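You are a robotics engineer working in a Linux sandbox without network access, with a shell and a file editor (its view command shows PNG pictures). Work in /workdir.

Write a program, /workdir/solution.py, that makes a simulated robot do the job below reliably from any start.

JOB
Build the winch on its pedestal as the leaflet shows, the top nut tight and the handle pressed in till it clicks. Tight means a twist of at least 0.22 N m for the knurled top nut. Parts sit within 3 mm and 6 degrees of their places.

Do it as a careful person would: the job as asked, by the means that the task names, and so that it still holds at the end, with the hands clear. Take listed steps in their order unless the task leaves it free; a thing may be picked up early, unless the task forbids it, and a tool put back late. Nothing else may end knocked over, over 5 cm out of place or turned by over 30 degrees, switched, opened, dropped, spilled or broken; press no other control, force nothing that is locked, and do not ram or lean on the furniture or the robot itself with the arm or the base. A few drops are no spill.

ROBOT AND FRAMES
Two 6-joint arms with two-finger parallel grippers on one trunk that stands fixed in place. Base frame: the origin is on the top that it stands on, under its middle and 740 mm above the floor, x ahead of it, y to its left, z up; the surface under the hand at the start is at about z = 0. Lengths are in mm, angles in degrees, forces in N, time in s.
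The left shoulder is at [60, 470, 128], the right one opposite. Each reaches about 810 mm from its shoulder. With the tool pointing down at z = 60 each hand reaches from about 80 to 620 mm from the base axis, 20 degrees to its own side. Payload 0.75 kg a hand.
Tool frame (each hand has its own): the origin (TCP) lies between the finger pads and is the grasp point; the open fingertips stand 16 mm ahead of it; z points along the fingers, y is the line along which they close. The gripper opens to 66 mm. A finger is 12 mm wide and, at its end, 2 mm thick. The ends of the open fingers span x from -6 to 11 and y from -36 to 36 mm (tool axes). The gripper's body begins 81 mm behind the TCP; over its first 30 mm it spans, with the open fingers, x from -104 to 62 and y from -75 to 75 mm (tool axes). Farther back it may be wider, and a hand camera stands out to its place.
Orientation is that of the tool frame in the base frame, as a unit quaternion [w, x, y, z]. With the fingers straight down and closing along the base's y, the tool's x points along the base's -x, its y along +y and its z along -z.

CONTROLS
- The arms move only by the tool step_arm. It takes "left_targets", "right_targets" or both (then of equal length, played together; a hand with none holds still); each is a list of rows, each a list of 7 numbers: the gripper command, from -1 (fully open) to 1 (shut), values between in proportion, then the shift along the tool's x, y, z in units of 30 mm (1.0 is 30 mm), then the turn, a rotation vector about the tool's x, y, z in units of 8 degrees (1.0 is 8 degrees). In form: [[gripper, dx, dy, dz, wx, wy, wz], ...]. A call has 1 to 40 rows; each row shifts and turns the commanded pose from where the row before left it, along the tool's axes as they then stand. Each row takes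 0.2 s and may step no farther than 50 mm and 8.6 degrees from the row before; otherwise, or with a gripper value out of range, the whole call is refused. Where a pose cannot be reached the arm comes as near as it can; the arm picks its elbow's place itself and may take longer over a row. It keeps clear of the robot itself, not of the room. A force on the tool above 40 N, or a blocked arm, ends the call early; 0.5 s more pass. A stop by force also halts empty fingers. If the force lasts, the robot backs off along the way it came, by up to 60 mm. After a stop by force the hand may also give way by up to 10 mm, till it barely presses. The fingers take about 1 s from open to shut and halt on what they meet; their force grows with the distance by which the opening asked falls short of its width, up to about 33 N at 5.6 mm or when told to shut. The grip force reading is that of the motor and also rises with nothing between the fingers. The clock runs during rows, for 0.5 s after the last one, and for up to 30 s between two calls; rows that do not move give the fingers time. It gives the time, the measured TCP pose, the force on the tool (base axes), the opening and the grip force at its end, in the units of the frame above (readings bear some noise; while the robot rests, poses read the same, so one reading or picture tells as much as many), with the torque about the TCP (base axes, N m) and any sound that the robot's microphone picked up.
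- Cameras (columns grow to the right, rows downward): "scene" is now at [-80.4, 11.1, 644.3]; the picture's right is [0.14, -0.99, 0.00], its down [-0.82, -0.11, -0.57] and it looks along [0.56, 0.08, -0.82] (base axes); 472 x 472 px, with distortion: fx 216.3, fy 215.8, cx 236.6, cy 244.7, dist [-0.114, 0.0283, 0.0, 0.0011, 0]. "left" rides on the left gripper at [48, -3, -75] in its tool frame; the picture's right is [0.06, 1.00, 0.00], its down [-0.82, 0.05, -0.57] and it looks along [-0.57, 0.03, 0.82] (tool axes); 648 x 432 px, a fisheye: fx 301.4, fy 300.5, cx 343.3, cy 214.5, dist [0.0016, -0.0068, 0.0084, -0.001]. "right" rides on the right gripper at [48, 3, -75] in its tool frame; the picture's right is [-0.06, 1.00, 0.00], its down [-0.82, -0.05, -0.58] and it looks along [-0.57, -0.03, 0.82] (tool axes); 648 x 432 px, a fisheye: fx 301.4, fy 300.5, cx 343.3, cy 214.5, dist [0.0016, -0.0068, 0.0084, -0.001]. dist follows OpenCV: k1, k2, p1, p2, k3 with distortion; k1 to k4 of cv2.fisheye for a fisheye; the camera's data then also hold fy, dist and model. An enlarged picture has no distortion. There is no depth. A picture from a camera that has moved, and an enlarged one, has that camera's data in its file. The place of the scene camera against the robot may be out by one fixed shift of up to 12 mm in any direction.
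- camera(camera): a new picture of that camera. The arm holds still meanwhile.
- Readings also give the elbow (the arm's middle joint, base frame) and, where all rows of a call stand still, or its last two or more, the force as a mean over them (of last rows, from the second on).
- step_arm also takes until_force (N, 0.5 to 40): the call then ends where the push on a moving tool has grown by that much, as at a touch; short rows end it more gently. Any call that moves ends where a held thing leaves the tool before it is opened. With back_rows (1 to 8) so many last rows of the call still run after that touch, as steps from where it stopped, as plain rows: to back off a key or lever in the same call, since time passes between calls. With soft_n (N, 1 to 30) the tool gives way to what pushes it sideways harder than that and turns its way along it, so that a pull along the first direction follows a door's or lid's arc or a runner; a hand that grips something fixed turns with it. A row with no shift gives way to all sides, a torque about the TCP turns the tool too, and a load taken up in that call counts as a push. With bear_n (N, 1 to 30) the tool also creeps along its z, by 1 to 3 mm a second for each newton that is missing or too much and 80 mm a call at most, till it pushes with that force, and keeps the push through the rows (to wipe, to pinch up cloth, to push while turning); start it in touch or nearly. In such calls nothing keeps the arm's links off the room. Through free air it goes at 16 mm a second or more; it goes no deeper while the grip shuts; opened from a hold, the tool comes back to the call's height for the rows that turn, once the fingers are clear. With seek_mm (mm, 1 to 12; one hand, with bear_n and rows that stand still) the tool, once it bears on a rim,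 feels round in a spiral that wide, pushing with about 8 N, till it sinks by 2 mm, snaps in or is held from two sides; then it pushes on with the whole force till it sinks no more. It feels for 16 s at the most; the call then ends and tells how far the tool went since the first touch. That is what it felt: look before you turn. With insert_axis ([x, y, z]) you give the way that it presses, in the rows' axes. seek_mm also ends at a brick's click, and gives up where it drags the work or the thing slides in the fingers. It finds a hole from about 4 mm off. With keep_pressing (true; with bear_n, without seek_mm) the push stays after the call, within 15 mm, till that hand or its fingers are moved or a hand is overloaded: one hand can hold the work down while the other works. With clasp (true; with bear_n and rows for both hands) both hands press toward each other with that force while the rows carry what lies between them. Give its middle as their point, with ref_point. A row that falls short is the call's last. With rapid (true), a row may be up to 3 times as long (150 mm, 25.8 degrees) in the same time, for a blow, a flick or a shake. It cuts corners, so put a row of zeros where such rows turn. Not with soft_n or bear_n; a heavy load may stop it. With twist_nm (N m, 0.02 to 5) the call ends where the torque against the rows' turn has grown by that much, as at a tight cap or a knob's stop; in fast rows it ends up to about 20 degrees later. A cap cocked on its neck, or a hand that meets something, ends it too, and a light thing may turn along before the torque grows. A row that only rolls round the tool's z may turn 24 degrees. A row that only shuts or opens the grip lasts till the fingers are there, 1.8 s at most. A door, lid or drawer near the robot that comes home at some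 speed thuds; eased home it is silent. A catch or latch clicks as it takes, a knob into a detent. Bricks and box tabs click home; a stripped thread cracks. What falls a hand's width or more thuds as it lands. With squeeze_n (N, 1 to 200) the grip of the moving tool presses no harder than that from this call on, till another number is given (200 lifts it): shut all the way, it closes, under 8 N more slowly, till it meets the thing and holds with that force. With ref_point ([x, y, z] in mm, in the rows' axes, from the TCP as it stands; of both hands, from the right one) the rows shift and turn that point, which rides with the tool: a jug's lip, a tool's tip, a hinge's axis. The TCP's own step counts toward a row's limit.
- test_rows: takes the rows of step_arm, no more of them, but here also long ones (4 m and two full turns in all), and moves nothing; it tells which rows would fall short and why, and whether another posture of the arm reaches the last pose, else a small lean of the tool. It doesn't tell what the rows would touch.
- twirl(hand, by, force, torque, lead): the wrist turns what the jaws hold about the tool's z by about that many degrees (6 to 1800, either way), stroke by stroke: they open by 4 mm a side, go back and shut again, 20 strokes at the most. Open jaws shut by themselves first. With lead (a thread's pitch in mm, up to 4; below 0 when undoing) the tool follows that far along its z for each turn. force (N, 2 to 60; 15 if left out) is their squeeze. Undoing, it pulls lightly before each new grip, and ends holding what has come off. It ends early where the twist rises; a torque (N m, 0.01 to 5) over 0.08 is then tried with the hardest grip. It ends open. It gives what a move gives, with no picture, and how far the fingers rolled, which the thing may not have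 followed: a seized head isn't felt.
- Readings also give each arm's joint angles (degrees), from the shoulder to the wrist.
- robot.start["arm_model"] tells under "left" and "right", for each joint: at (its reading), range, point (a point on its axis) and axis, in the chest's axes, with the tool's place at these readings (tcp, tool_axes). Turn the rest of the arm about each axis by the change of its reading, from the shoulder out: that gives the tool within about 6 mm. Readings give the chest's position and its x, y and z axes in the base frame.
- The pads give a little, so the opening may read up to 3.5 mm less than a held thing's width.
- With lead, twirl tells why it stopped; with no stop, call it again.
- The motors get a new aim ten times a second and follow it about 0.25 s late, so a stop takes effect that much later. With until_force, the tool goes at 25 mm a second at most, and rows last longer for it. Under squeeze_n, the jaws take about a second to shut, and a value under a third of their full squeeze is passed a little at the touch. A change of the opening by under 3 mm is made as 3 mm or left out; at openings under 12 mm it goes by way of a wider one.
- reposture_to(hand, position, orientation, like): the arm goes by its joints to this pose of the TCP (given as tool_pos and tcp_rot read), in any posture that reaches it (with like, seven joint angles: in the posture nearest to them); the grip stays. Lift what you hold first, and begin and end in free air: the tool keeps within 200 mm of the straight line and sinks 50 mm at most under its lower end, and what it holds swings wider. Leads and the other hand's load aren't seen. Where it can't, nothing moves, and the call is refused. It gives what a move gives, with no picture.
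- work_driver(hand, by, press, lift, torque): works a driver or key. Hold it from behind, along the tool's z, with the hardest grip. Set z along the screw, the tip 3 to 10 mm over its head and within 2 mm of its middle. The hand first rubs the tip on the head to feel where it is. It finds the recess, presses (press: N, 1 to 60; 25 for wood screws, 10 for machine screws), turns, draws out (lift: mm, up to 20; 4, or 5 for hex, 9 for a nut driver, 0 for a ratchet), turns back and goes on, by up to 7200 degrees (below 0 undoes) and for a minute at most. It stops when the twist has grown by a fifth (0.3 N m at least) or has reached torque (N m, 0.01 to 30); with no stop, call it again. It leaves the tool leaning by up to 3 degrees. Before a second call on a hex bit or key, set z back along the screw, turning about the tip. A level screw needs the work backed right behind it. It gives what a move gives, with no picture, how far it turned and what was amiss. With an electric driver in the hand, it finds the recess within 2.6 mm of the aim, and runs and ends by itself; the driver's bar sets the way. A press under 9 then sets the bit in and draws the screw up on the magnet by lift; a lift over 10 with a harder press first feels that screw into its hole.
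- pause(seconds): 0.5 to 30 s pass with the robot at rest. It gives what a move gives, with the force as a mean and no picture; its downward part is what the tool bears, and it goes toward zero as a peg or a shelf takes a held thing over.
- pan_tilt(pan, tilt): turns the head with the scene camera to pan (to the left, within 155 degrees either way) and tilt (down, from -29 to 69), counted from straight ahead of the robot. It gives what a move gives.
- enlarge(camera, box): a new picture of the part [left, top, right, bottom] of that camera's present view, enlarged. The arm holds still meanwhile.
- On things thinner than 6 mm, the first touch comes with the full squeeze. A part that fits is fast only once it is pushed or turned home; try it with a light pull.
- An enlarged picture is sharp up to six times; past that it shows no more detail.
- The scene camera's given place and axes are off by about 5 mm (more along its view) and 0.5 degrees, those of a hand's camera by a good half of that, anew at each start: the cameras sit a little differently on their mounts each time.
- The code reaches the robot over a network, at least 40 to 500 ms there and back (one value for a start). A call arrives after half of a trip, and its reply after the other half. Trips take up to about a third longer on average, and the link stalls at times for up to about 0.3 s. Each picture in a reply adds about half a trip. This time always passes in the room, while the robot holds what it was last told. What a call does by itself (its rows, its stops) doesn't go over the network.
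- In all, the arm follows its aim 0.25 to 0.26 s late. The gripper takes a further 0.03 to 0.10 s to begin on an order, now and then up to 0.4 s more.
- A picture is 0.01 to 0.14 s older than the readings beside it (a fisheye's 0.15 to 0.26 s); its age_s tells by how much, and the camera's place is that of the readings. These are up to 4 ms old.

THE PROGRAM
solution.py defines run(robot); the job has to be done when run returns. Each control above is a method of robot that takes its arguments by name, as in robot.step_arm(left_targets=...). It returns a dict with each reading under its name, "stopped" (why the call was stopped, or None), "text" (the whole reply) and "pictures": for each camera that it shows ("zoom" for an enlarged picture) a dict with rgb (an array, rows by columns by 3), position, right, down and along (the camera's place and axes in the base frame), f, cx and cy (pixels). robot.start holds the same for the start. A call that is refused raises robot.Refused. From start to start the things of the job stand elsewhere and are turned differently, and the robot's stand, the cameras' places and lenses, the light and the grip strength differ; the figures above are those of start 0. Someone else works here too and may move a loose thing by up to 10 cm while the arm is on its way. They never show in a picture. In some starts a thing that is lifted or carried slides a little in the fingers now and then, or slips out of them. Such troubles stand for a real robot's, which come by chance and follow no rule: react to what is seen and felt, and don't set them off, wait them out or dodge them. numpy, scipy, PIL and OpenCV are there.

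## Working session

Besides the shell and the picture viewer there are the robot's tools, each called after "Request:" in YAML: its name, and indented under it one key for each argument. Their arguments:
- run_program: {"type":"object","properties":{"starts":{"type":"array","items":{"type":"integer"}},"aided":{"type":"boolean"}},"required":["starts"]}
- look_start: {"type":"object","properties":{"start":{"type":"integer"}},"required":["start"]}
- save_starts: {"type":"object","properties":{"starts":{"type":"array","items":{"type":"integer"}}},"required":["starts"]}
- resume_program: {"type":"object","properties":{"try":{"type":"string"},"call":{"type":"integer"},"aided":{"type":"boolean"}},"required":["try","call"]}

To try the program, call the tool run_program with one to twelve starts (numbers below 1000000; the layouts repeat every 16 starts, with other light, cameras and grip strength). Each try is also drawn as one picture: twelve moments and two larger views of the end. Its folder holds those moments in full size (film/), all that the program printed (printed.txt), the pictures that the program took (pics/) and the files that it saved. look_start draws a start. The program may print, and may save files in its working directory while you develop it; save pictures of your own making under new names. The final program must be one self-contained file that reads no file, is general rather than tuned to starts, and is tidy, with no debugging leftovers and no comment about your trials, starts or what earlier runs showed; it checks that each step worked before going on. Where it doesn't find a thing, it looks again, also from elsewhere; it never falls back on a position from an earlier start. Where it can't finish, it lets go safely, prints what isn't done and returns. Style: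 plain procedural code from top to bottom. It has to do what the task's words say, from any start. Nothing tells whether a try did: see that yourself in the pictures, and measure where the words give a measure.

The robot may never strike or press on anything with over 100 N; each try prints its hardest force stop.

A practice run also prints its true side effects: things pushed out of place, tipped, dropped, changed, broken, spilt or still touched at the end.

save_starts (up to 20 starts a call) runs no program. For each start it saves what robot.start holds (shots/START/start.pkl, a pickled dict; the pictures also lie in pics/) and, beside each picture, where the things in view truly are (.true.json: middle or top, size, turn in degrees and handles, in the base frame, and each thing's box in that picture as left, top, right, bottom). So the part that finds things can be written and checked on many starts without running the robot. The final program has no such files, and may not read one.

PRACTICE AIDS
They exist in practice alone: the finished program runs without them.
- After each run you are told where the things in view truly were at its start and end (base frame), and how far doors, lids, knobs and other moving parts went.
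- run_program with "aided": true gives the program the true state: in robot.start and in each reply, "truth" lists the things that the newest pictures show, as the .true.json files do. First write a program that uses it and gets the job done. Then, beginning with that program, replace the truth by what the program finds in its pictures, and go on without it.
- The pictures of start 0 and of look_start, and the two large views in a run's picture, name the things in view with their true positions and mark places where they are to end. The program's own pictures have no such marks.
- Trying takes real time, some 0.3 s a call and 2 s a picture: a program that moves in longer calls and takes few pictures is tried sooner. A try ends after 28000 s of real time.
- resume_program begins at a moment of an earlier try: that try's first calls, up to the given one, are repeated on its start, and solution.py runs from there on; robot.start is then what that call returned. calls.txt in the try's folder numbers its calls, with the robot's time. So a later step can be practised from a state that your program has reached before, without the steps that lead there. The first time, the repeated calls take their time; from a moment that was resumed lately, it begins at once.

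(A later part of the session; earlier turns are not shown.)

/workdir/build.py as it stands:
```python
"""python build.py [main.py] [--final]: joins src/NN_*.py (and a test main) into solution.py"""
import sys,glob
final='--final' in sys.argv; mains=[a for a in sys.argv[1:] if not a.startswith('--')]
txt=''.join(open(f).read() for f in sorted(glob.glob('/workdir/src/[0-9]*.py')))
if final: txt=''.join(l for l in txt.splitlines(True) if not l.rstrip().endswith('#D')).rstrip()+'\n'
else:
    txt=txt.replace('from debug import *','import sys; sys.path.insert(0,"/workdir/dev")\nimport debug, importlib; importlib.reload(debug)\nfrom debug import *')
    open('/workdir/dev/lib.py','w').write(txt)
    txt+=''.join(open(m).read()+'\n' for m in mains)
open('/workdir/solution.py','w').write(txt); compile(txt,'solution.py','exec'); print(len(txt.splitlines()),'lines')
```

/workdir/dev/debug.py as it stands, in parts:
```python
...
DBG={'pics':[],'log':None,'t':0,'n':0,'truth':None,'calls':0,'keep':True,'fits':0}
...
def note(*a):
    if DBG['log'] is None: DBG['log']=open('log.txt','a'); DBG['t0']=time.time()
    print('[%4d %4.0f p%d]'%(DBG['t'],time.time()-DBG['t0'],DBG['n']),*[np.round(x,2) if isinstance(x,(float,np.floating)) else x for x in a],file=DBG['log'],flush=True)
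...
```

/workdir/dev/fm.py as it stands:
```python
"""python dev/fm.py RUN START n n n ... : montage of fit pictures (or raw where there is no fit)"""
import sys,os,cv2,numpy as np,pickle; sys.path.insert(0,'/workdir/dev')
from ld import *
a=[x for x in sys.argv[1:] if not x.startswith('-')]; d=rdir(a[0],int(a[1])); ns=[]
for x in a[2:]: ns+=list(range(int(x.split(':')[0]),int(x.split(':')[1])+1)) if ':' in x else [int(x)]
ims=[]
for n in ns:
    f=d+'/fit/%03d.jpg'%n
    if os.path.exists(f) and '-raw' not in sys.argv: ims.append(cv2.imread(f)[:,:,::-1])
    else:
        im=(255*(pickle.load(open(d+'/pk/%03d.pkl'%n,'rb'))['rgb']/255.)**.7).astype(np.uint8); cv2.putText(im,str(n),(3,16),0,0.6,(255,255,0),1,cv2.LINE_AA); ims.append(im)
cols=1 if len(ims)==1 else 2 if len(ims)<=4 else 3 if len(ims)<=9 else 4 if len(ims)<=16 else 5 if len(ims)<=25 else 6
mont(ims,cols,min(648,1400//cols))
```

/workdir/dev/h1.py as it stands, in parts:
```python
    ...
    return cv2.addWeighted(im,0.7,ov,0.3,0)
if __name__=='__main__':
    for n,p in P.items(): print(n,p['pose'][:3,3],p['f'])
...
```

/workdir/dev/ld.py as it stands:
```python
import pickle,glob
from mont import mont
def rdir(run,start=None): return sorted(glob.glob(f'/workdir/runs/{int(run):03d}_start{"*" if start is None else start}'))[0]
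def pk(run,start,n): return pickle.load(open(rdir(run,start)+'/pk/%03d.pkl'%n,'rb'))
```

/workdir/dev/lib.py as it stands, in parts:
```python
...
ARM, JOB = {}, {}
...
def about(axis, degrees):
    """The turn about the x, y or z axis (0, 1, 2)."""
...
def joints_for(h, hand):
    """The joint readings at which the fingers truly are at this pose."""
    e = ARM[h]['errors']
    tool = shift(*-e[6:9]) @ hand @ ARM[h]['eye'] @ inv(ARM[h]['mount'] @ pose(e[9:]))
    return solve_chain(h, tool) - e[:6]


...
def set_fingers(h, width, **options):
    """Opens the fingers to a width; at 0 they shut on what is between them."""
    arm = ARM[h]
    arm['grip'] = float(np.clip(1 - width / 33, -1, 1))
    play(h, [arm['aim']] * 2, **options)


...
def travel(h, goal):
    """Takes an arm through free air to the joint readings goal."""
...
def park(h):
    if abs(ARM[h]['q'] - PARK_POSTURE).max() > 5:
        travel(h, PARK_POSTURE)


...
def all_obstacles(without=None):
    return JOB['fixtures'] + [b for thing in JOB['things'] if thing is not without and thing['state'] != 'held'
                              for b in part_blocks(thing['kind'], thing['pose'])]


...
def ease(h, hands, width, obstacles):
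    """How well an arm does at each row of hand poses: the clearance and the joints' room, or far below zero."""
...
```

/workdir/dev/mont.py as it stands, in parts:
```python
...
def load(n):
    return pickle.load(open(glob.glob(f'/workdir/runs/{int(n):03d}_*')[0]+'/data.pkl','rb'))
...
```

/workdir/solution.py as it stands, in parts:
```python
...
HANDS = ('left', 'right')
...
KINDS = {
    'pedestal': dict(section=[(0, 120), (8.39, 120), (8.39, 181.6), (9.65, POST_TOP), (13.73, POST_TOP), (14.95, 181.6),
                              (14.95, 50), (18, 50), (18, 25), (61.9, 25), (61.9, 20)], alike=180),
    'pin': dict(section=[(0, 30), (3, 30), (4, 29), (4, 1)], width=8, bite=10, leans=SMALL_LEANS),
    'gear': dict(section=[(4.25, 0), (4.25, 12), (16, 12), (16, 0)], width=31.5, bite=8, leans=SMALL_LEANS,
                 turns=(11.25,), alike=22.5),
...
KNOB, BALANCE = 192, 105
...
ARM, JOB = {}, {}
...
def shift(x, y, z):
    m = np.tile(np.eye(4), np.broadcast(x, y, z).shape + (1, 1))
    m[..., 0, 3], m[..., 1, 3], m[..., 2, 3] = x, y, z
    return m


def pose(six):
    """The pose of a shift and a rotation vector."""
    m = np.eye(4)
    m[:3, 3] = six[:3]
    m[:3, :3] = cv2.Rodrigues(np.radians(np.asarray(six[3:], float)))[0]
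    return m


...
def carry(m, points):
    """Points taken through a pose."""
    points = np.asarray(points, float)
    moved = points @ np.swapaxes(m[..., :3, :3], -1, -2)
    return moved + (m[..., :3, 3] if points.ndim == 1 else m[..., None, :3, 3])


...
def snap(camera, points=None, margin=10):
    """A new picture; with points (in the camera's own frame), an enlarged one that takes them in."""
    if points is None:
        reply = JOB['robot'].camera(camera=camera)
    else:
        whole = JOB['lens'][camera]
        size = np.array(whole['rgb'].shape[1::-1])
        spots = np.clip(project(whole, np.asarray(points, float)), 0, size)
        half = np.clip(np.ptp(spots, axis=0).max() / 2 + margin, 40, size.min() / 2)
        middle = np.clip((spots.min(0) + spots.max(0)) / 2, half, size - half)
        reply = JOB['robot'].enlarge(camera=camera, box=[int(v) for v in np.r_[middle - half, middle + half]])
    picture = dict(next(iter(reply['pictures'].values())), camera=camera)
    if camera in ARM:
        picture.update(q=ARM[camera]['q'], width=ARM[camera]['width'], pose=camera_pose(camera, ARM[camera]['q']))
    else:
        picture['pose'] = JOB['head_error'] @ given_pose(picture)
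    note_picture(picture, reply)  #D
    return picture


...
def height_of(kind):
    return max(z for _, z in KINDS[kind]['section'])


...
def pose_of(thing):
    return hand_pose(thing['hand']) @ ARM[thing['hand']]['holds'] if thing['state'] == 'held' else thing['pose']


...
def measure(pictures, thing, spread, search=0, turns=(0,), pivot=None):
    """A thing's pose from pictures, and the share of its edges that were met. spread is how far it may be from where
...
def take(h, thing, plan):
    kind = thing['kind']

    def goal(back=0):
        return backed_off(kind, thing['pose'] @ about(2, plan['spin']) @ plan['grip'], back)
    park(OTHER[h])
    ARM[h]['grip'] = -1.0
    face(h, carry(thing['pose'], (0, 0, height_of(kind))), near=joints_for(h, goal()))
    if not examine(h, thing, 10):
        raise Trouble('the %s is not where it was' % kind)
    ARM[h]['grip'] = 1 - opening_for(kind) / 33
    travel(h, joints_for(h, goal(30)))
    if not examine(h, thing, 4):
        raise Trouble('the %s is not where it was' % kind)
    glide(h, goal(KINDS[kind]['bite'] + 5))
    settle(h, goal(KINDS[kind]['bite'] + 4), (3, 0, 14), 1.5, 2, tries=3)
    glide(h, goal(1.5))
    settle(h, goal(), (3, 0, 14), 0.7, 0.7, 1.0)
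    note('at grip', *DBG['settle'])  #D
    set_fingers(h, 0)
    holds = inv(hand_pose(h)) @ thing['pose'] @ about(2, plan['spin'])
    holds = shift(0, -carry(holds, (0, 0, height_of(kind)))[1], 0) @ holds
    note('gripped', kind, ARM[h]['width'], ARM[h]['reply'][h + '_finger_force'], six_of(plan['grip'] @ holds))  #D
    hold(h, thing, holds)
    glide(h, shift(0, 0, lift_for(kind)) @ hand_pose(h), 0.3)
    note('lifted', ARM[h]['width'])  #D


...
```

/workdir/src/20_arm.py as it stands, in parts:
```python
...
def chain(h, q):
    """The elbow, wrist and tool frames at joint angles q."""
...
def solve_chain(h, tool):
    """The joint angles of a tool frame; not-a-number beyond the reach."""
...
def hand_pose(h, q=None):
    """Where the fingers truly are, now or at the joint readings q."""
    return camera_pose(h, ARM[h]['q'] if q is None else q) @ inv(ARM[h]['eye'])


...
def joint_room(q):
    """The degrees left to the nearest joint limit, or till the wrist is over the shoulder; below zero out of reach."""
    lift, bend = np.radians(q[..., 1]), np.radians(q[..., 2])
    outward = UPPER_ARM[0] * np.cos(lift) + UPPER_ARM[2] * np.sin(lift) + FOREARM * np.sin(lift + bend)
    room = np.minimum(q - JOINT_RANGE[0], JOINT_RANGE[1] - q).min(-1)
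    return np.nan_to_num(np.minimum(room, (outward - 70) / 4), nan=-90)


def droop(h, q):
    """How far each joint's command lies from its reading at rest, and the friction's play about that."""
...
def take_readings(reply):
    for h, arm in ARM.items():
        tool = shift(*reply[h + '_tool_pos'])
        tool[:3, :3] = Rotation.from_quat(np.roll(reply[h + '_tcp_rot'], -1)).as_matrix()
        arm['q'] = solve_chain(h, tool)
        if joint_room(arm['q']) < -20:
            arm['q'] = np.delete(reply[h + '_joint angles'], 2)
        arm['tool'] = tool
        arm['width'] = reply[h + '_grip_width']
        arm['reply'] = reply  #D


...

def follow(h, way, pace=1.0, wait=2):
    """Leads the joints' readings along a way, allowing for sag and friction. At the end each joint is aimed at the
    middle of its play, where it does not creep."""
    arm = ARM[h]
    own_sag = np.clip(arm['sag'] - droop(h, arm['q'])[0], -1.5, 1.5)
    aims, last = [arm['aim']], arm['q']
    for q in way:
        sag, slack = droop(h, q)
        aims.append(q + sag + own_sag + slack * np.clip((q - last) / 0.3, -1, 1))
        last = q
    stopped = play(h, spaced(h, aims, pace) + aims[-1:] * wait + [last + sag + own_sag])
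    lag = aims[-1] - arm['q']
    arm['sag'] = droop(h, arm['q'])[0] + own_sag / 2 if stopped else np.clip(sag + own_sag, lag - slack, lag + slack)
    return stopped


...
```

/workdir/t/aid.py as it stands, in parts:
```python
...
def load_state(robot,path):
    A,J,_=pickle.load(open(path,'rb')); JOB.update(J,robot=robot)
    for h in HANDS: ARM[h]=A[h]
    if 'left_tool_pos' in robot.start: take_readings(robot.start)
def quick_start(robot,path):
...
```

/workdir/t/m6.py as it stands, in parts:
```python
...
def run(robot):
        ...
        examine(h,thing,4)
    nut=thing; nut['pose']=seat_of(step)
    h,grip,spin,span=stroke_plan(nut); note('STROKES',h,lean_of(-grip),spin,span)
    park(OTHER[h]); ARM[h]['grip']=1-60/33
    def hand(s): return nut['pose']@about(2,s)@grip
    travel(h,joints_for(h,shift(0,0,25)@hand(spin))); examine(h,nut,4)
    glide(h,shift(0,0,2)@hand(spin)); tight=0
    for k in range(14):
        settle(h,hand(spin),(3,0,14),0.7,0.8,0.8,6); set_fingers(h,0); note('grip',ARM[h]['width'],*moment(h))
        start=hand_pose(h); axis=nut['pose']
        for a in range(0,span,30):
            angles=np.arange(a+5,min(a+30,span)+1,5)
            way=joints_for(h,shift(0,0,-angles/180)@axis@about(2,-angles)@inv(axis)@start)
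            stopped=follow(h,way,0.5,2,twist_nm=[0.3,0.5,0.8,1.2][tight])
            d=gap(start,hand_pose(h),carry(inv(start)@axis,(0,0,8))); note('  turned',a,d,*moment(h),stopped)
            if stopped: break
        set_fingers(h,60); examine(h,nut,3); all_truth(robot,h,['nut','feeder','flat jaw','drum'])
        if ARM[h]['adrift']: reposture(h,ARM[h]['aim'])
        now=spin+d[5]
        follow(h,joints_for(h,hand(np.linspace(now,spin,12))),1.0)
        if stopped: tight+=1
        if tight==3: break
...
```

```bash
cd /workdir && python - <<'E'
s=open('src/20_arm.py').read()
s=s.replace("def follow(h, way, pace=1.0, wait=2):","def follow(h, way, pace=1.0, wait=2, **options):").replace("+ [last + sag + own_sag])","+ [last + sag + own_sag], **options)")
open('src/20_arm.py','w').write(s)
E
cat > dev/fake.py <<'E'
"""a crude stand-in for the robot (blank pictures, measure() returns its guess), to shake out bugs"""
import pickle,sys,os,numpy as np
FK=os.environ.get('FK','/tmp/fk'); os.makedirs(FK,exist_ok=True); os.chdir(FK)
if os.path.exists('log.txt'): os.remove('log.txt')
G={'__name__':'sol'}; exec(compile(open('/workdir/solution.py').read(),'solution.py','exec'),G); globals().update({k:v for k,v in G.items() if k!='__name__'})
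DBG['keep']=False
class Robot:
    class Refused(Exception): pass
    def __init__(s,n,state=None):
        s.start=pickle.load(open(f'/workdir/shots/{n}/start.pkl','rb')); s.t=0; s.calls=0; s.pics=0; s.rows=0; s.w={h:66. for h in HANDS}; s.cmd={}; s.twist=0
        for h in HANDS:
            if state: s.cmd[h]=chain(h,state[h]['aim'])[2]
            else:
                q=np.delete(s.start[h+'_joint angles'],2); s.cmd[h]=chain(h,q+droop(h,q)[0])[2]
        if state: s.start.update(s.reply())
        s.start.setdefault('truth',[])
    def reply(s,stopped=None):
        r=dict(time_s=s.t,stopped=stopped,text='',truth=[])
        for h in HANDS:
            a=solve_chain(h,s.cmd[h]); assert np.isfinite(a).all(),'out of reach'
            q=a-droop(h,a)[0]; q=a-droop(h,q)[0]; T=chain(h,q)[2]
            r.update({h+'_tool_pos':T[:3,3].tolist(),h+'_tcp_rot':np.roll(Rotation.from_matrix(T[:3,:3]).as_quat(),1).tolist(),h+'_grip_width':s.w[h],h+'_force':[0,0,0],h+'_moment':[0,0,0],h+'_finger_force':0,h+'_joint angles':np.insert(q,2,0).tolist()})
        return r
    def step_arm(s,left_targets=None,right_targets=None,**k):
        s.calls+=1; stopped=None
        for h,rows in (('left',left_targets),('right',right_targets)):
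            if not rows: continue
            assert 1<=len(rows)<=40
            for row in rows:
                d=np.array(row[1:])*[30,30,30,8,8,8]; assert np.isfinite(d).all() and norm(d[:3])<=50 and norm(d[3:])<=8.6 and abs(row[0])<=1,d
                s.cmd[h]=s.cmd[h]@pose(d); s.t+=0.2; s.rows+=1
            w=33*(1-row[0])
            if w<1:
                tip=carry(hand_pose(h),(3,0,10))
                near=[t for t in JOB['things'] if t['state']=='held' and t['hand']==h] or sorted(JOB['things'],key=lambda t:min(norm(carry(pose_of(t),p)-tip) for p in ((0,0,height_of(t['kind'])-5),(0,0,height_of(t['kind'])/2),(BALANCE*(t['kind']=='handle'),0,height_of(t['kind'])-5))))
                w=KINDS[near[0]['kind']]['width']-1.5 if near and s.w[h]>5 else 0
            s.w[h]=w
        if 'twist_nm' in k:
            s.twist+=1
            if s.twist>8: stopped='twist'
        s.t+=0.5; return s.reply(stopped)
    def reposture_to(s,hand,position,orientation,like=None):
        T=shift(*position); T[:3,:3]=Rotation.from_quat(np.roll(orientation,-1)).as_matrix(); s.cmd[hand]=T; s.calls+=1; return s.reply()
    def camera(s,camera,box=None):
        s.pics+=1; return dict(s.reply(),pictures={camera:dict(s.start['pictures'][camera])})
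    enlarge=camera
    def pan_tilt(s,pan,tilt): return s.reply()
    def pause(s,seconds): return s.reply()
def blind():
    G['measure']=lambda pictures,thing,*a,**k:(pose_of(thing),0.9)
E
cat > /tmp/r4.py <<'E'
exec(open('/workdir/dev/fake.py').read()); blind()
A=pickle.load(open('/workdir/runs/020_start2/state13.pkl','rb'))[0]
r=Robot(2,A)
try: run(r)
finally: print(r.calls,r.pics,r.rows); os.system('grep "PLAN\|STROKES\|TROUBLE" log.txt; tail -3 log.txt')
E
python build.py t/aid.py t/m6.py; time python /tmp/r4.py 2>&1 | tail -30
```

```text
1511 lines
/tmp/r4.py:5: SyntaxWarning: invalid escape sequence '\|'
  finally: print(r.calls,r.pics,r.rows); os.system('grep "PLAN\|STROKES\|TROUBLE" log.txt; tail -3 log.txt')
[   0    0 p0] PLAN deep jaw [610. 273.   0.] left lean 40 score 32.7 {'seat_spin': 330.0, 'release': 2.0, 'spin': 280.0} 
[  58    1 p5] PLAN ring [ 88. 103.   0.] right lean 40 score 26.8 {'seat_spin': 0.0, 'release': 2.0, 'spin': 340.0} 
[ 108    2 p10] PLAN flat jaw [146. 311.   0.] left lean 40 score 33.0 {'seat_spin': 270.0, 'release': 1.0, 'spin': 340.0} 
[ 155    2 p15] PLAN feeder [131.93 -65.87   0.  ] right lean 10 score 25.1 {'seat_spin': 0.0, 'release': 1.0, 'spin': 0.0} 
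[ 191    3 p20] PLAN nut [317. 301.   0.] left lean -40 score 26.4 {'seat_spin': 90.0, 'release': 0.0, 'spin': 140.0} 
[ 227    3 p25] STROKES right 0.0 250 180
[ 294    3 p29] grip 49.0 [0 0 0] [0 0 0] 0.0
[ 297    3 p29] STOPPED right twist | 
[ 297    3 p29]   turned 0 [  0.     0.    -0.17  -0.     0.   -30.  ] [0 0 0] [0 0 0] 0.0 twist
131 34 1190
Traceback (most recent call last):
  File "/tmp/r4.py", line 4, in <module>
    try: run(r)
         ~~~^^^
  File "solution.py", line 1488, in run
    h,thing=fit_part(STEPS[18]); all_truth(robot,h,['spindle','nut']); examine(h,thing,4); thing['pose']=shift(*thing['pose'][:3,3])
            ~~~~~~~~^^^^^^^^^^^
  File "solution.py", line 1377, in fit_part
    raise Trouble('no way to bring the %s in' % kind)
sol.Trouble: no way to bring the spindle in
real	0m4.087s
user	0m4.158s
sys	0m0.105s
```

```bash
cd /workdir && sed -i "s|^    h,thing=fit_part(STEPS\[18\])|    nut['pose']=shift(0,0,-6)@seat_of(STEPS[17]); h,thing=fit_part(STEPS[18])|" t/m6.py && sed -i 's/grep "PLAN\\|STROKES\\|TROUBLE"/egrep "PLAN|STROKES|TROUBLE"/' /tmp/r4.py && python build.py t/aid.py t/m6.py; time python /tmp/r4.py 2>&1 | tail -8
```

```text
1511 lines
    stopped = follow(h, route(h, goal, all_obstacles()), 0.7 if arm['load'] is not None else 1.0, 3)
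                        ~~~~~^^^^^^^^^^^^^^^^^^^^^^^^^^
  File "solution.py", line 491, in route
    way = through([arm['q'], goal])
  File "solution.py", line 482, in through
    return [q for a, b in zip(knots, knots[1:]) for q in np.linspace(a, b, 3 + int(abs(b - a).max() / 2.5))[1:]]
                                                                               ~~~^^^^^^^^^^^^^^^^^^^^^^^^
ValueError: cannot convert float NaN to integer
real	0m5.042s
user	0m5.053s
sys	0m0.107s
```

```bash
cd /workdir && python /tmp/r4.py 2>&1 | head -22 | tail -14 | cut -c1-250
```

```text
[ 380    5 p40]   press [0.03 0.26 0.33 1.34 0.57 0.1 ] [-0.01  0.02  0.07] [0, 0, 0]
[ 380    5 p40] short 0.33
[ 389    5 p43] -99.0
176 53 1516
Traceback (most recent call last):
  File "/tmp/r4.py", line 4, in <module>
    try: run(r)
         ~~~^^^
  File "solution.py", line 1505, in run
    travel(h,joints_for(h,shift(0,0,25)@goal)); settle(h,shift(0,0,15)@goal,(3,0,16),1,2,1)
    ~~~~~~^^^^^^^^^^^^^^^^^^^^^^^^^^^^^^^^^^^^
  File "solution.py", line 521, in travel
    stopped = follow(h, route(h, goal, all_obstacles()), 0.7 if arm['load'] is not None else 1.0, 3)
                        ~~~~~^^^^^^^^^^^^^^^^^^^^^^^^^^
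```

```bash
cd /workdir && python - <<'E'
s=open('t/m6.py').read()
a=s.index("    set_fingers(h,0)\n    hands=seat@"); b=s.index("    travel(h,joints_for(h,shift(0,0,25)@goal))")
s=s[:a]+"""    park(h); best=None
    for g in HANDS:
      for lean in (0,15,30):
        hands=seat@shift(0,0,30)@about(2,np.arange(0,360,15))@about(1,-lean)@about(0,180)@shift(-3,0,-16)
        sc=ease(g,np.stack([shift(0,0,z)@hands for z in (15,40)],1),0,all_obstacles())-lean/10
        if best is None or sc.max()>best[0]: best=sc.max(),g,hands[sc.argmax()]
    _,h,goal=best; arm=ARM[h]; note(best[:2]); set_fingers(h,0)
"""+s[b:]
open('t/m6.py','w').write(s)
E
python build.py t/aid.py t/m6.py; python /tmp/r4.py 2>&1 | tail -4 | cut -c1-250
```

```text
1515 lines
[ 414    5 p43] push 42 [ -0.74  -1.35 -26.43  -0.42   0.32  -0.27] [0, 0, 0] None
[ 415    5 p43] push 45 [ -0.78  -1.44 -29.43  -0.42   0.32  -0.29] [0, 0, 0] None
[ 416    5 p43] push 48 [ -0.82  -1.53 -32.42  -0.42   0.32  -0.3 ] [0, 0, 0] None
197 55 1626
```

Request:
resume_program:
  try: "runs/020_start2"
  call: 427
  aided: true

```text
start 2: the program ran to its end; ended at 1881 s after 456 calls; force stops 0; side effects: none; picture: runs/024_start2/film.png
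truly, at the start (base frame, mm): gear pin middle [319.0, -367.0, 15.0], turned 167.0 degrees; gear middle [540.0, -288.0, 6.0], turned -173.0 degrees; gear pin middle [545.0, 47.0, 15.0], turned -89.0 degrees; gear middle [507.0, -121.0, 6.0], turned -17.0 degrees; pawl middle [272.0, -248.0, 7.0], turned 91.0 degrees; pawl middle [344.0, -246.0, 7.0], turned 6.0 degrees; pawl middle [334.0, -152.0, 7.0], turned -161.0 degrees; pawl middle [250.0, -204.0, 7.0], turned -159.0 degrees; drum washer middle [445.0, -354.0, 15.0], turned -90.0 degrees; roller cage middle [441.0, 31.0, 12.0], turned -104.0 degrees; roller cage middle [139.0, -280.0, 12.0], turned -128.0 degrees; spacer middle [267.0, -442.0, 5.0], turned -159.0 degrees; drum middle [299.0, 147.0, 50.0], turned 152.0 degrees; deep jaw middle [610.0, 273.0, 17.0], turned 4.0 degrees; stripper ring middle [88.0, 103.0, 5.0], turned 174.0 degrees; flat jaw middle [146.0, 311.0, 8.0], turned 63.0 degrees
truly, at the end (base frame, mm): pawl middle [334.0, -152.0, 7.0], turned -161.0 degrees; drum middle [330.0, -49.0, 76.0], turned 109.0 degrees; deep jaw middle [330.0, -50.0, 134.0], turned 51.0 degrees; stripper ring middle [331.0, -49.0, 145.0], turned 15.0 degrees; flat jaw middle [329.0, -50.0, 158.0], turned -70.0 degrees; feeder arm middle [313.0, -50.0, 170.0], turned -91.0 degrees; spindle middle [330.0, -50.0, 145.0], turned -90.0 degrees; knurled top nut middle [330.0, -50.0, 181.0], turned -72.0 degrees; lock-in handle middle [223.0, 42.0, 106.0], turned 125.0 degrees
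```

```bash
cd /workdir && awk '/STROKES/,0' runs/024_start2/log.txt | grep -v "^left\|^right\|^ri\|TRUTH drum\|TRUTH flat\|measure nut" | cut -c1-170 | awk '!/turned (30|60|120) /' | head -150
```

```text
[1238  140 p26] STROKES right 0.0 250 180
[1255  145 p27] grip 49.1 [ 1.7  2.4 -0.7] [0.03 0.01 0.  ] -0.0
[1259  146 p27]   turned 0 [  0.42   0.01  -0.22   0.18   0.03 -29.92] [2.8 4.6 2.4] [-0.09  0.02  0.01] 0.01 None
[1268  150 p27]   turned 90 [   1.36   -1.     -0.64    0.1     0.13 -120.29] [1.  1.3 0.4] [ 0.21 -0.15  0.04] 0.05 None
[1275  152 p27]   turned 150 [  0.61  -1.66  -0.77  -0.12  -0.11 179.82] [ 1.5 -0.7  0.6] [0.12 0.14 0.06] 0.07 None
[1276  154 p28] TRUTH feeder arm [-17.   0. 170.] -91.0 0 [166.0, 175.0]
[1276  154 p28] TRUTH knurled top nut [  0.   0. 186.] 134.0 0 [180.0, 192.0]
[1288  157 p28] TEXT right hand out of reach, approached as far as the arm can: row 6 (row 6: joint 6 at its end (1 is at the shoulder); short by 1.0 mm and 3.0 degrees)
[1314  163 p28] grip 49.1 [0.4 1.9 3.2] [-0.04  0.21 -0.01] -0.01
[1317  164 p28]   turned 0 [ -0.49   0.16  -0.4    0.13   0.03 -29.91] [ 2.1  1.7 -2.6] [0.09 0.07 0.08] 0.08 None
[1327  167 p28]   turned 90 [  -1.01    1.27   -0.56   -0.12    0.13 -119.92] [ 0.4  2.1 -0.6] [ 0.25 -0.18  0.08] 0.09 None
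[1333  170 p28]   turned 150 [  -0.3     1.94   -1.08    0.2     0.63 -179.89] [0.9 1.6 0.2] [ 0.12 -0.1   0.05] 0.05 None
[1335  171 p29] TRUTH feeder arm [-17.   0. 170.] -91.0 0 [166.0, 175.0]
[1335  171 p29] TRUTH knurled top nut [  0.   0. 185.] -46.0 0 [179.0, 191.0]
[1356  176 p29] grip 48.9 [2.1 3.  3.1] [-0.07  0.16 -0.02] -0.03
[1359  177 p29]   turned 0 [ -0.71   0.05  -0.33  -0.25  -0.01 -29.79] [-1.5 -2.3  0.5] [0.21 0.05 0.05] 0.05 None
[1368  181 p29]   turned 90 [  -1.03    1.36   -0.82   -0.18    0.19 -119.9 ] [-1.8 -2.  -0.5] [ 0.2  -0.12  0.07] 0.06 None
[1375  183 p29]   turned 150 [  -0.33    1.87   -1.22    0.29    0.49 -179.79] [0.7 1.  2.7] [0.   0.38 0.01] 0.01 None
[1376  185 p30] TRUTH feeder arm [-17.   0. 170.] -91.0 0 [166.0, 175.0]
[1376  185 p30] TRUTH knurled top nut [  0.   0. 184.] 139.0 0 [178.0, 190.0]
[1390  189 p30] grip 48.5 [-1.5 -2.4  0.3] [ 0.06  0.11 -0.02] -0.02
[1393  190 p30]   turned 0 [ -0.57   0.09  -0.22   0.08  -0.17 -29.53] [ 0.3  0.4 -0.1] [0.02 0.21 0.1 ] 0.1 None
[1403  196 p30]   turned 90 [  -1.2     1.75   -0.41    0.51    0.08 -120.  ] [ 1.7  3.5 -1.3] [-0.1   0.08  0.02] 0.03 None
[1409  201 p30]   turned 150 [ -0.39   1.14  -0.79  -0.36  -0.09 179.99] [ 7.  10.3  0.5] [-0.02 -0.08  0.06] 0.08 None
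[1411  203 p31] TRUTH feeder arm [-17.   0. 170.] -91.0 0 [166.0, 175.0]
[1411  203 p31] TRUTH knurled top nut [  0.   0. 183.] -36.0 0 [177.0, 189.0]
[1423  207 p31] TEXT right hand out of reach, approached as far as the arm can: row 6 (row 6: joint 6 at its end (1 is at the shoulder); short by 1.0 mm and 3.0 degrees)
[1452  215 p31] grip 49.1 [1.8 1.  1.7] [0.03 0.08 0.05] 0.05
[1455  216 p31]   turned 0 [ -0.55   0.07  -0.08  -0.13   0.04 -29.9 ] [-0.3 -2.  -0.1] [0.26 0.07 0.07] 0.07 None
[1465  222 p31]   turned 90 [  -0.97    1.47   -0.87   -0.01   -0.34 -119.79] [-2.2 -0.4  6.3] [-0.09  0.06  0.09] 0.09 None
[1471  226 p31]   turned 150 [  -0.19    2.     -1.53    0.43    0.6  -179.79] [-1.  -0.1  0.7] [ 0.02 -0.38  0.05] 0.05 None
[1473  228 p32] TRUTH feeder arm [-17.   0. 170.] -91.0 0 [166.0, 175.0]
[1473  228 p32] TRUTH knurled top nut [  0.   0. 183.] -55.0 0 [177.0, 189.0]
[1488  233 p32] grip 49.0 [-1.5 -2.2  1.4] [ 0.08  0.28 -0.02] -0.02
[1492  236 p32]   turned 0 [ -0.42   0.14  -0.21  -0.01   0.05 -29.89] [1.8 2.  4.6] [0.01 0.21 0.05] 0.05 None
[1501  242 p32]   turned 90 [  -1.15    1.42   -0.86    0.23   -0.02 -119.51] [ 1.4  2.2 -1.4] [-0.21  0.16  0.04] 0.05 None
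[1508  246 p32]   turned 150 [ -0.25   1.85  -1.16  -0.14  -0.38 179.72] [2.9 5.8 0.1] [0.12 0.23 0.03] 0.03 None
[1509  248 p33] TRUTH feeder arm [-17.   0. 170.] -91.0 0 [166.0, 175.0]
[1509  248 p33] TRUTH knurled top nut [  0.   0. 182.] -163.0 0 [176.0, 188.0]
[1521  251 p33] TEXT right hand out of reach, approached as far as the arm can: row 6 (row 6: joint 6 at its end (1 is at the shoulder); short by 1.0 mm and 3.0 degrees)
[1547  258 p33] grip 49.3 [0.3 2.6 3.1] [-0.04  0.18 -0.03] -0.03
[1550  260 p33]   turned 0 [ -0.42   0.22  -0.19  -0.09   0.03 -29.96] [0.7 1.1 0.7] [ 0.13  0.19 -0.01] -0.01 None
[1560  267 p33]   turned 90 [  -0.83    1.39   -1.02   -0.14    0.46 -119.59] [1.2 2.7 1. ] [-0.19  0.19  0.05] 0.06 None
[1567  271 p33]   turned 150 [ -0.04   1.72  -1.32  -0.29  -0.49 179.94] [-0.2  1.2  0. ] [0.11 0.1  0.05] 0.05 None
[1568  273 p34] TRUTH feeder arm [-17.   0. 170.] -91.0 0 [166.0, 175.0]
[1568  273 p34] TRUTH knurled top nut [  0.   0. 181.] 41.0 0 [175.0, 187.0]
[1598  283 p34] grip 48.4 [1.3 3.  3.9] [-0.07  0.18  0.01] 0.01
[1601  285 p34]   turned 0 [ -0.99  -0.26   0.08  -0.21   0.08 -31.03] [-1.3  0.  -0.9] [-0.05 -0.1   0.08] 0.08 None
[1611  291 p34]   turned 90 [  -1.35    1.33   -0.47    0.1     0.13 -120.67] [-0.5  0.5 -0.6] [ 0.28 -0.24  0.04] 0.04 None
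[1617  295 p34]   turned 150 [ -0.43   2.04  -0.84  -0.13  -0.37 179.27] [3.3 3.7 0.6] [-0.03  0.28  0.05] 0.06 None
[1618  298 p35] TRUTH feeder arm [-17.   0. 170.] -91.0 0 [166.0, 175.0]
[1618  298 p35] TRUTH knurled top nut [  0.   0. 181.] -38.0 0 [175.0, 187.0]
[1647  305 p35] grip 47.8 [0.6 1.8 0.6] [-0.09  0.06 -0.01] -0.01
[1650  308 p35] STOPPED right stopped in row 7 (right hand): the torque grew by the amount asked; the commanded pose is now the measured one | time_s: 1650.6
[1650  308 p35] TEXT stopped in row 7 (right hand): the torque grew by the amount asked; the commanded pose is now the measured one
[1650  308 p35]   turned 0 [ -0.29  -0.11  -0.03   0.06  -0.19 -22.14] [1.1 0.1 4.4] [ 0.04  0.34 -0.3 ] -0.3 stopped in row 7 (right hand): the torque grew by the amount
[1652  310 p36] TRUTH feeder arm [-17.   0. 170.] -91.0 0 [166.0, 175.0]
[1652  310 p36] TRUTH knurled top nut [  0.   0. 181.] -58.0 0 [175.0, 187.0]
[1667  315 p36] grip 48.8 [ 1.9  2.7 -0.1] [0.02 0.06 0.06] 0.06
[1669  317 p36] STOPPED right stopped in row 3 (right hand): the torque grew by the amount asked; the commanded pose is now the measured one | time_s: 1669.7
r
[1669  317 p36] TEXT stopped in row 3 (right hand): the torque grew by the amount asked; the commanded pose is now the measured one
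[1669  317 p36]   turned 0 [ 0.12 -0.04 -0.01 -0.06  0.01 -7.5 ] [0.6 1.1 3.7] [-0.04  0.08 -0.17] -0.17 stopped in row 3 (right hand): the torque grew by the amount aske
[1671  320 p37] TRUTH feeder arm [-17.   0. 170.] -91.0 0 [166.0, 175.0]
[1671  320 p37] TRUTH knurled top nut [  0.   0. 181.] -66.0 0 [175.0, 187.0]
[1680  323 p37] grip 47.6 [-1.7 -1.6 -0.2] [ 0.1  -0.26 -0.07] -0.06
[1681  325 p37] STOPPED right stopped in row 4 (right hand): the torque grew by the amount asked; the commanded pose is now the measured one | time_s: 1681.7

[1681  325 p37] TEXT stopped in row 4 (right hand): the torque grew by the amount asked; the commanded pose is now the measured one
[1681  325 p37]   turned 0 [ 0.08  0.03 -0.21  0.1   0.02 -8.15] [-0.8  0.6  2.2] [-0.09  0.02 -0.35] -0.35 stopped in row 4 (right hand): the torque grew by the amount a
[1683  328 p38] TRUTH feeder arm [-17.   0. 170.] -91.0 0 [166.0, 175.0]
[1683  328 p38] TRUTH knurled top nut [  0.   0. 181.] -72.0 0 [175.0, 187.0]
[1688  329 p38] PLAN spindle [ 445. -195.    4.] right lean -40 score 30.7 {'seat_spin': 270.0, 'release': 1.0, 'spin': 0.0} 
[1694  331 p39] measure spindle [ 0.63 -0.06 -1.82  0.   -0.    0.  ] 0.79 224
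[1699  333 p40] measure spindle [-0.72  3.08  1.92 -0.   -0.    0.  ] 0.58 213
[1706  335 p40] at grip 2 [ 0.55  0.23 -0.63  0.39 -0.07 -0.33]
[1708  336 p40] gripped spindle 24.4 32.6 [ 1.51 -0.13  0.35 -0.06 -0.39  0.33]
[1710  337 p40] lifted 24.4
[1715  339 p41] measure spindle [ 0.07  0.77 -0.56  0.47  0.02 -0.  ] 0.74 188
[1718  341 p42] over 0 [ 0.28  0.1  -0.61 -0.1   0.21 -0.07]
[1720  342 p42]   press [-0.56  2.25  3.35 -0.08  0.76 -0.14] [ 0.19 -1.32 -0.13] [-0.8, 0.2, -3.1]
[1721  342 p42]   press [-0.52  0.8  -1.07 -0.7   0.65 -0.11] [ 0.99 -2.59  3.22] [-0.3, 0.7, -1.9]
[1721  342 p42] in at attempt 0
[1723  343 p42]   slide [ 0.2   1.05 -0.16 -0.16 -0.05 -0.15] [1.3, 1.9, 0.3]
[1725  344 p42]   slide [-0.57  1.21 -0.45  0.02 -0.24  0.29] [1.5, 1.9, -2.0]
[1728  345 p42]   slide [-0.49  2.63  0.35  0.64 -0.25  0.45] [1.9, 4.9, -2.6]
[1730  346 p42]   slide [-0.54  2.82  4.1   0.71 -0.26  0.2 ] [1.8, 4.2, 0.2]
[1731  347 p42]   press [-0.45  2.01  3.48  0.35 -0.18 -0.46] [ 0.84 -1.53 -2.13] [3.0, 5.1, -2.2]
[1733  347 p42]   press [-0.23  2.43  3.25  0.28 -0.52 -0.25] [ 1.02 -3.92 -4.39] [2.0, 8.0, -1.7]
[1735  348 p42]   press [-0.15  2.6   3.26  0.35 -0.6  -0.28] [ 0.5  -4.13 -4.06] [3.1, 8.9, -0.5]
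[1736  349 p42]   press [-0.02  2.59  3.14  0.3  -0.7  -0.23] [-0.05 -3.97 -4.55] [5.4, 8.9, -0.4]
[1738  350 p42]   slide [ 0.14  3.79  8.17  0.97 -0.66  0.09] [2.3, 6.5, 2.1]
[1740  351 p42]   press [ 0.36  2.65  6.54  0.2  -0.84 -0.59] [-0.87 -2.98 -3.13] [2.8, 7.3, 0.0]
[1742  351 p42]   press [ 0.58  1.94  3.08  0.02 -0.91 -0.9 ] [-0.62 -3.79 -1.91] [3.6, 9.8, -1.9]
[1743  352 p42]   press [ 0.86  2.37  1.61  0.12 -1.07 -0.71] [-1.04 -3.93 -2.6 ] [4.7, 9.3, 2.0]
[1745  353 p42]   press [ 0.86  2.27  1.61  0.12 -1.07 -0.71] [-1.48 -4.47 -2.59] [5.3, 11.2, -1.4]
[1747  354 p42]   slide [-0.39  2.9  -0.25  0.37 -0.24 -0.04] [1.8, 8.3, -0.9]
[1749  355 p42]   slide [-0.74  2.98  2.21  0.44 -0.02  0.03] [4.2, 9.2, 1.0]
[1751  355 p42]   press [-1.36  2.92  3.8   0.41  0.39 -0.6 ] [ 1.25 -2.81 -3.01] [2.6, 9.5, 2.2]
[1752  356 p42]   press [-0.52  2.48  1.55  0.26 -0.14 -0.12] [ 2.05 -4.2  -2.56] [4.7, 13.6, 3.1]
[1754  357 p42]   press [-0.85  2.47  1.43  0.26  0.09 -0.73] [ 2.65 -2.93 -0.12] [4.2, 10.9, 0.4]
[1756  358 p42]   press [-0.36  1.83  1.26 -0.08 -0.26 -0.25] [ 1.97 -4.32  0.3 ] [3.8, 11.7, -1.4]
[1756  358 p42] slid 1.26
[1760  360 p42] TRUTH spindle [  0.   0. 145.] -90.0 0 [84.0, 206.0]
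[1760  360 p42] TRUTH knurled top nut [  0.   0. 181.] -72.0 0 [175.0, 187.0]
[1760  360 p43] measure spindle [-0.1   1.98  0.35 -0.   -0.    0.  ] 0.72 182
[1760  360 p43] PLAN handle [460. 140.   8.] left lean -15 score 28.9 {'seat_spin': -135.0, 'release': 6.0, 'spin': 0.0} 
[1771  364 p44] measure handle [ 1.88 -0.08 -0.    0.   -0.   -0.  ] 0.74 247
[1775  366 p45] measure handle [-0.4  -0.13  0.34  0.   -0.   -0.1 ] 0.82 188
[1796  371 p45] at grip 8 [-0.12  0.28  0.17  0.18 -0.3   0.12]
[1797  372 p45] gripped handle 20.8 32.5 [ 0.14  0.18 -0.29  0.34  0.03  0.2 ]
[1800  373 p45] lifted 20.8
[1800  373 p45] TRUTH lock-in handle [129. 298. 106.] 90.0 6 [34.0, 178.0]
[1805  376 p46] measure handle [1.93 0.76 2.56 0.35 0.38 0.2 ] 0.36 178
[1805  377 p47] measure spindle [-4.26 -0.05 -2.66  0.    0.    0.  ] 0.1 159
[1815  381 p48] measure handle [1.76 0.71 2.6  0.78 0.71 0.08] 0.35 178
[1815  382 p48] TRUTH lock-in handle [-75.  78. 275.] 136.0 6 [203.0, 347.0]
[1818  382 p48]   press [-0.53  0.24 12.25  0.24  0.64  0.43] [-0.03 -0.7   0.52] [0.0, 0.0, -1.9]
[1819  383 p48]   press [ 0.41 -0.88  9.46  0.39  0.7   0.43] [-0.6   0.76 -1.57] [0.6, -1.5, -2.0]
[1821  383 p48]   press [-0.76  1.82  4.54  1.14  1.02  0.51] [-0.22 -0.27 -0.38] [-1.0, -0.5, -2.0]
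[1822  384 p48]   press [-0.48 -0.27  1.5   0.74  0.92  0.39] [-0.24 -0.21 -0.1 ] [1.2, -1.6, -1.5]
[1824  385 p48]   press [-0.55 -0.24 -0.61  0.79  1.16  0.63] [ 0.69 -0.82  2.26] [0.0, 1.1, -3.2]
[1824  385 p48] short -0.61
[1824  385 p49] measure handle [1.95 0.89 2.46 0.3  0.25 0.24] 0.39 163
[1824  386 p49] TRUTH lock-in handle [-75.  76. 260.] 136.0 5 [191.0, 330.0]
[1831  390 p50] TRUTH lock-in handle [-107.   92.  106.] 125.0 58 [-22.0, 233.0]
[1833  392 p51] TRUTH lock-in handle [-107.   92.  106.] 125.0 58 [-22.0, 233.0]
[1841  394 p51] (np.float64(13.652382676287168), 'right')
[1853  396 p51] push 3 [ 1.09  1.5  14.85  0.74  0.05 -0.04] [0.2, 2.3, 2.0] None
[1854  397 p51] push 6 [ 1.43  1.68 11.23  0.65 -0.02 -0.07] [2.2, 1.7, 1.0] None
[1855  397 p51] push 9 [ 1.64  1.87  6.72  0.58  0.1  -0.25] [0.9, 3.2, 1.0] None
[1857  397 p51] push 12 [ 1.53  1.66  3.12  0.52  0.19 -0.26] [0.7, 2.3, 0.9] None
[1858  398 p51] push 15 [ 1.83  2.04 -0.89  0.44  0.29 -0.34] [1.9, 1.6, 2.1] None
[1860  398 p51] push 18 [ 1.85  2.15 -4.09  0.44  0.3  -0.36] [1.8, 2.7, 1.3] None
[1861  398 p51] push 21 [ 1.86  2.21 -7.71  0.28  0.32 -0.39] [1.7, 2.6, 2.0] None
[1862  399 p51] push 24 [ 2.62  2.78 -9.28  0.52  0.22 -0.49] [2.3, 2.3, 1.0] None
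[1864  399 p51] push 27 [  2.31   2.47 -13.18   0.44   0.3   -0.42] [1.7, 3.2, 1.4] None
[1865  400 p51] push 30 [  2.43   2.48 -15.48   0.44   0.3   -0.43] [1.9, 1.7, 1.2] None
[1867  400 p51] push 33 [  2.57   2.55 -18.6    0.35   0.23  -0.46] [1.2, 2.3, 2.0] None
[1868  401 p51] push 36 [  2.58   2.61 -18.63   0.9   -0.08  -0.43] [1.4, 2.5, 3.8] None
[1869  401 p51] push 39 [  2.63   2.68 -18.7    1.14  -0.18  -0.54] [1.3, 0.6, 6.2] None
[1871  402 p51] push 42 [  2.6    2.67 -18.76   1.45  -0.39  -0.49] [0.4, 2.0, 6.8] None
[1872  402 p51] push 45 [  2.64   2.74 -18.73   1.68  -0.49  -0.51] [0.8, -0.2, 8.9] None
[1874  403 p51] push 48 [  2.65   2.74 -18.78   2.05  -0.77  -0.54] [0.4, 0.1, 9.3] None
[1874  404 p51] TRUTH lock-in handle [-107.   92.  106.] 125.0 58 [-22.0, 233.0]
[1876  405 p51] TRUTH lock-in handle [-107.   92.  106.] 125.0 58 [-22.0, 233.0]
```

View /workdir/runs/024_start2/film.png

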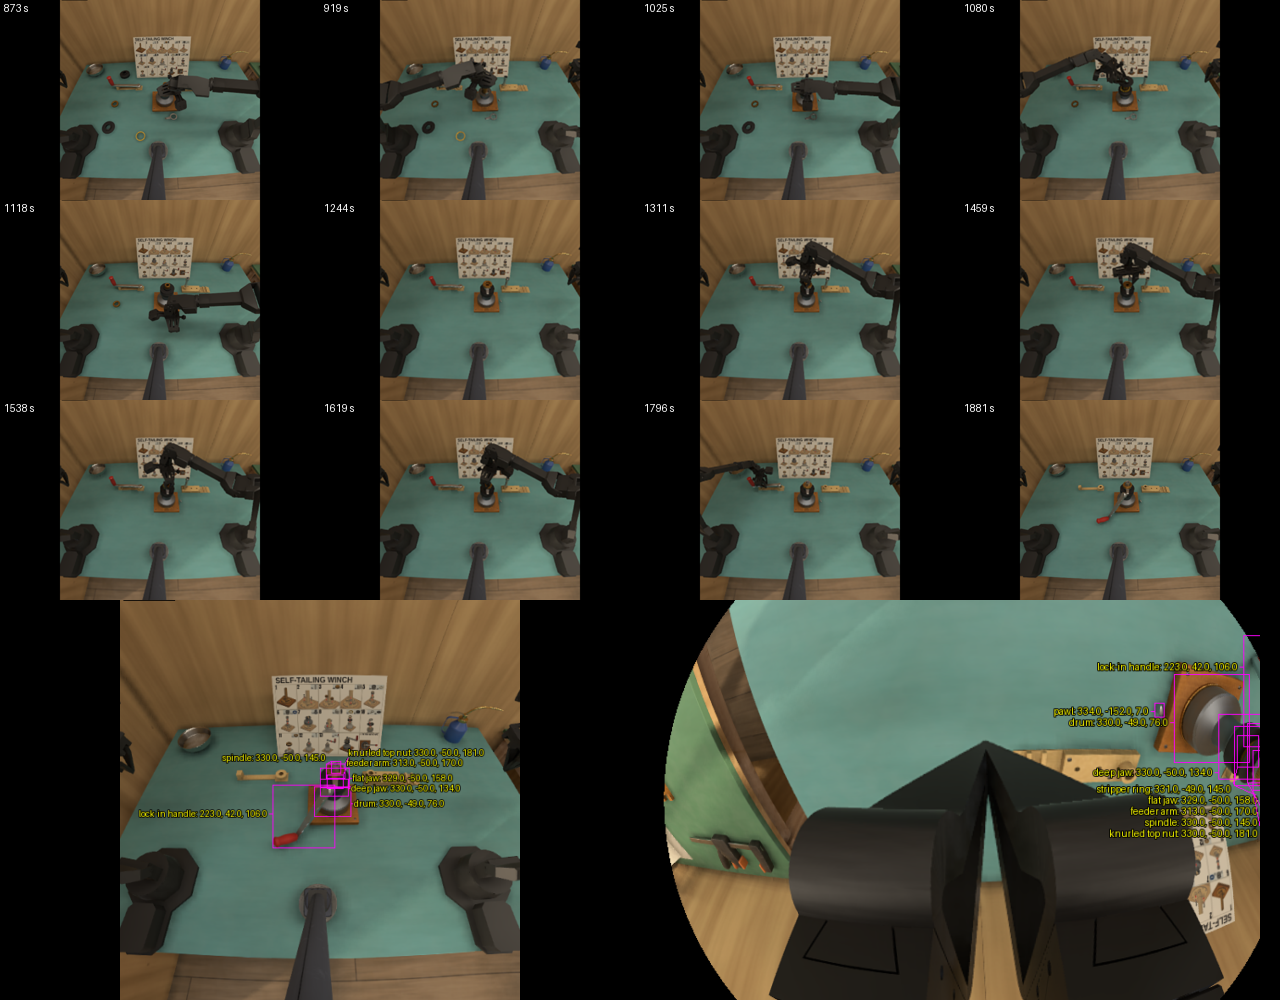

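```bash
cd /workdir
cp /tmp/r4.py dev/r4.py; python dev/fm.py 24 2 38 39 40 41 44 45 46 49 50 && echo ok
```

```text
ok
```

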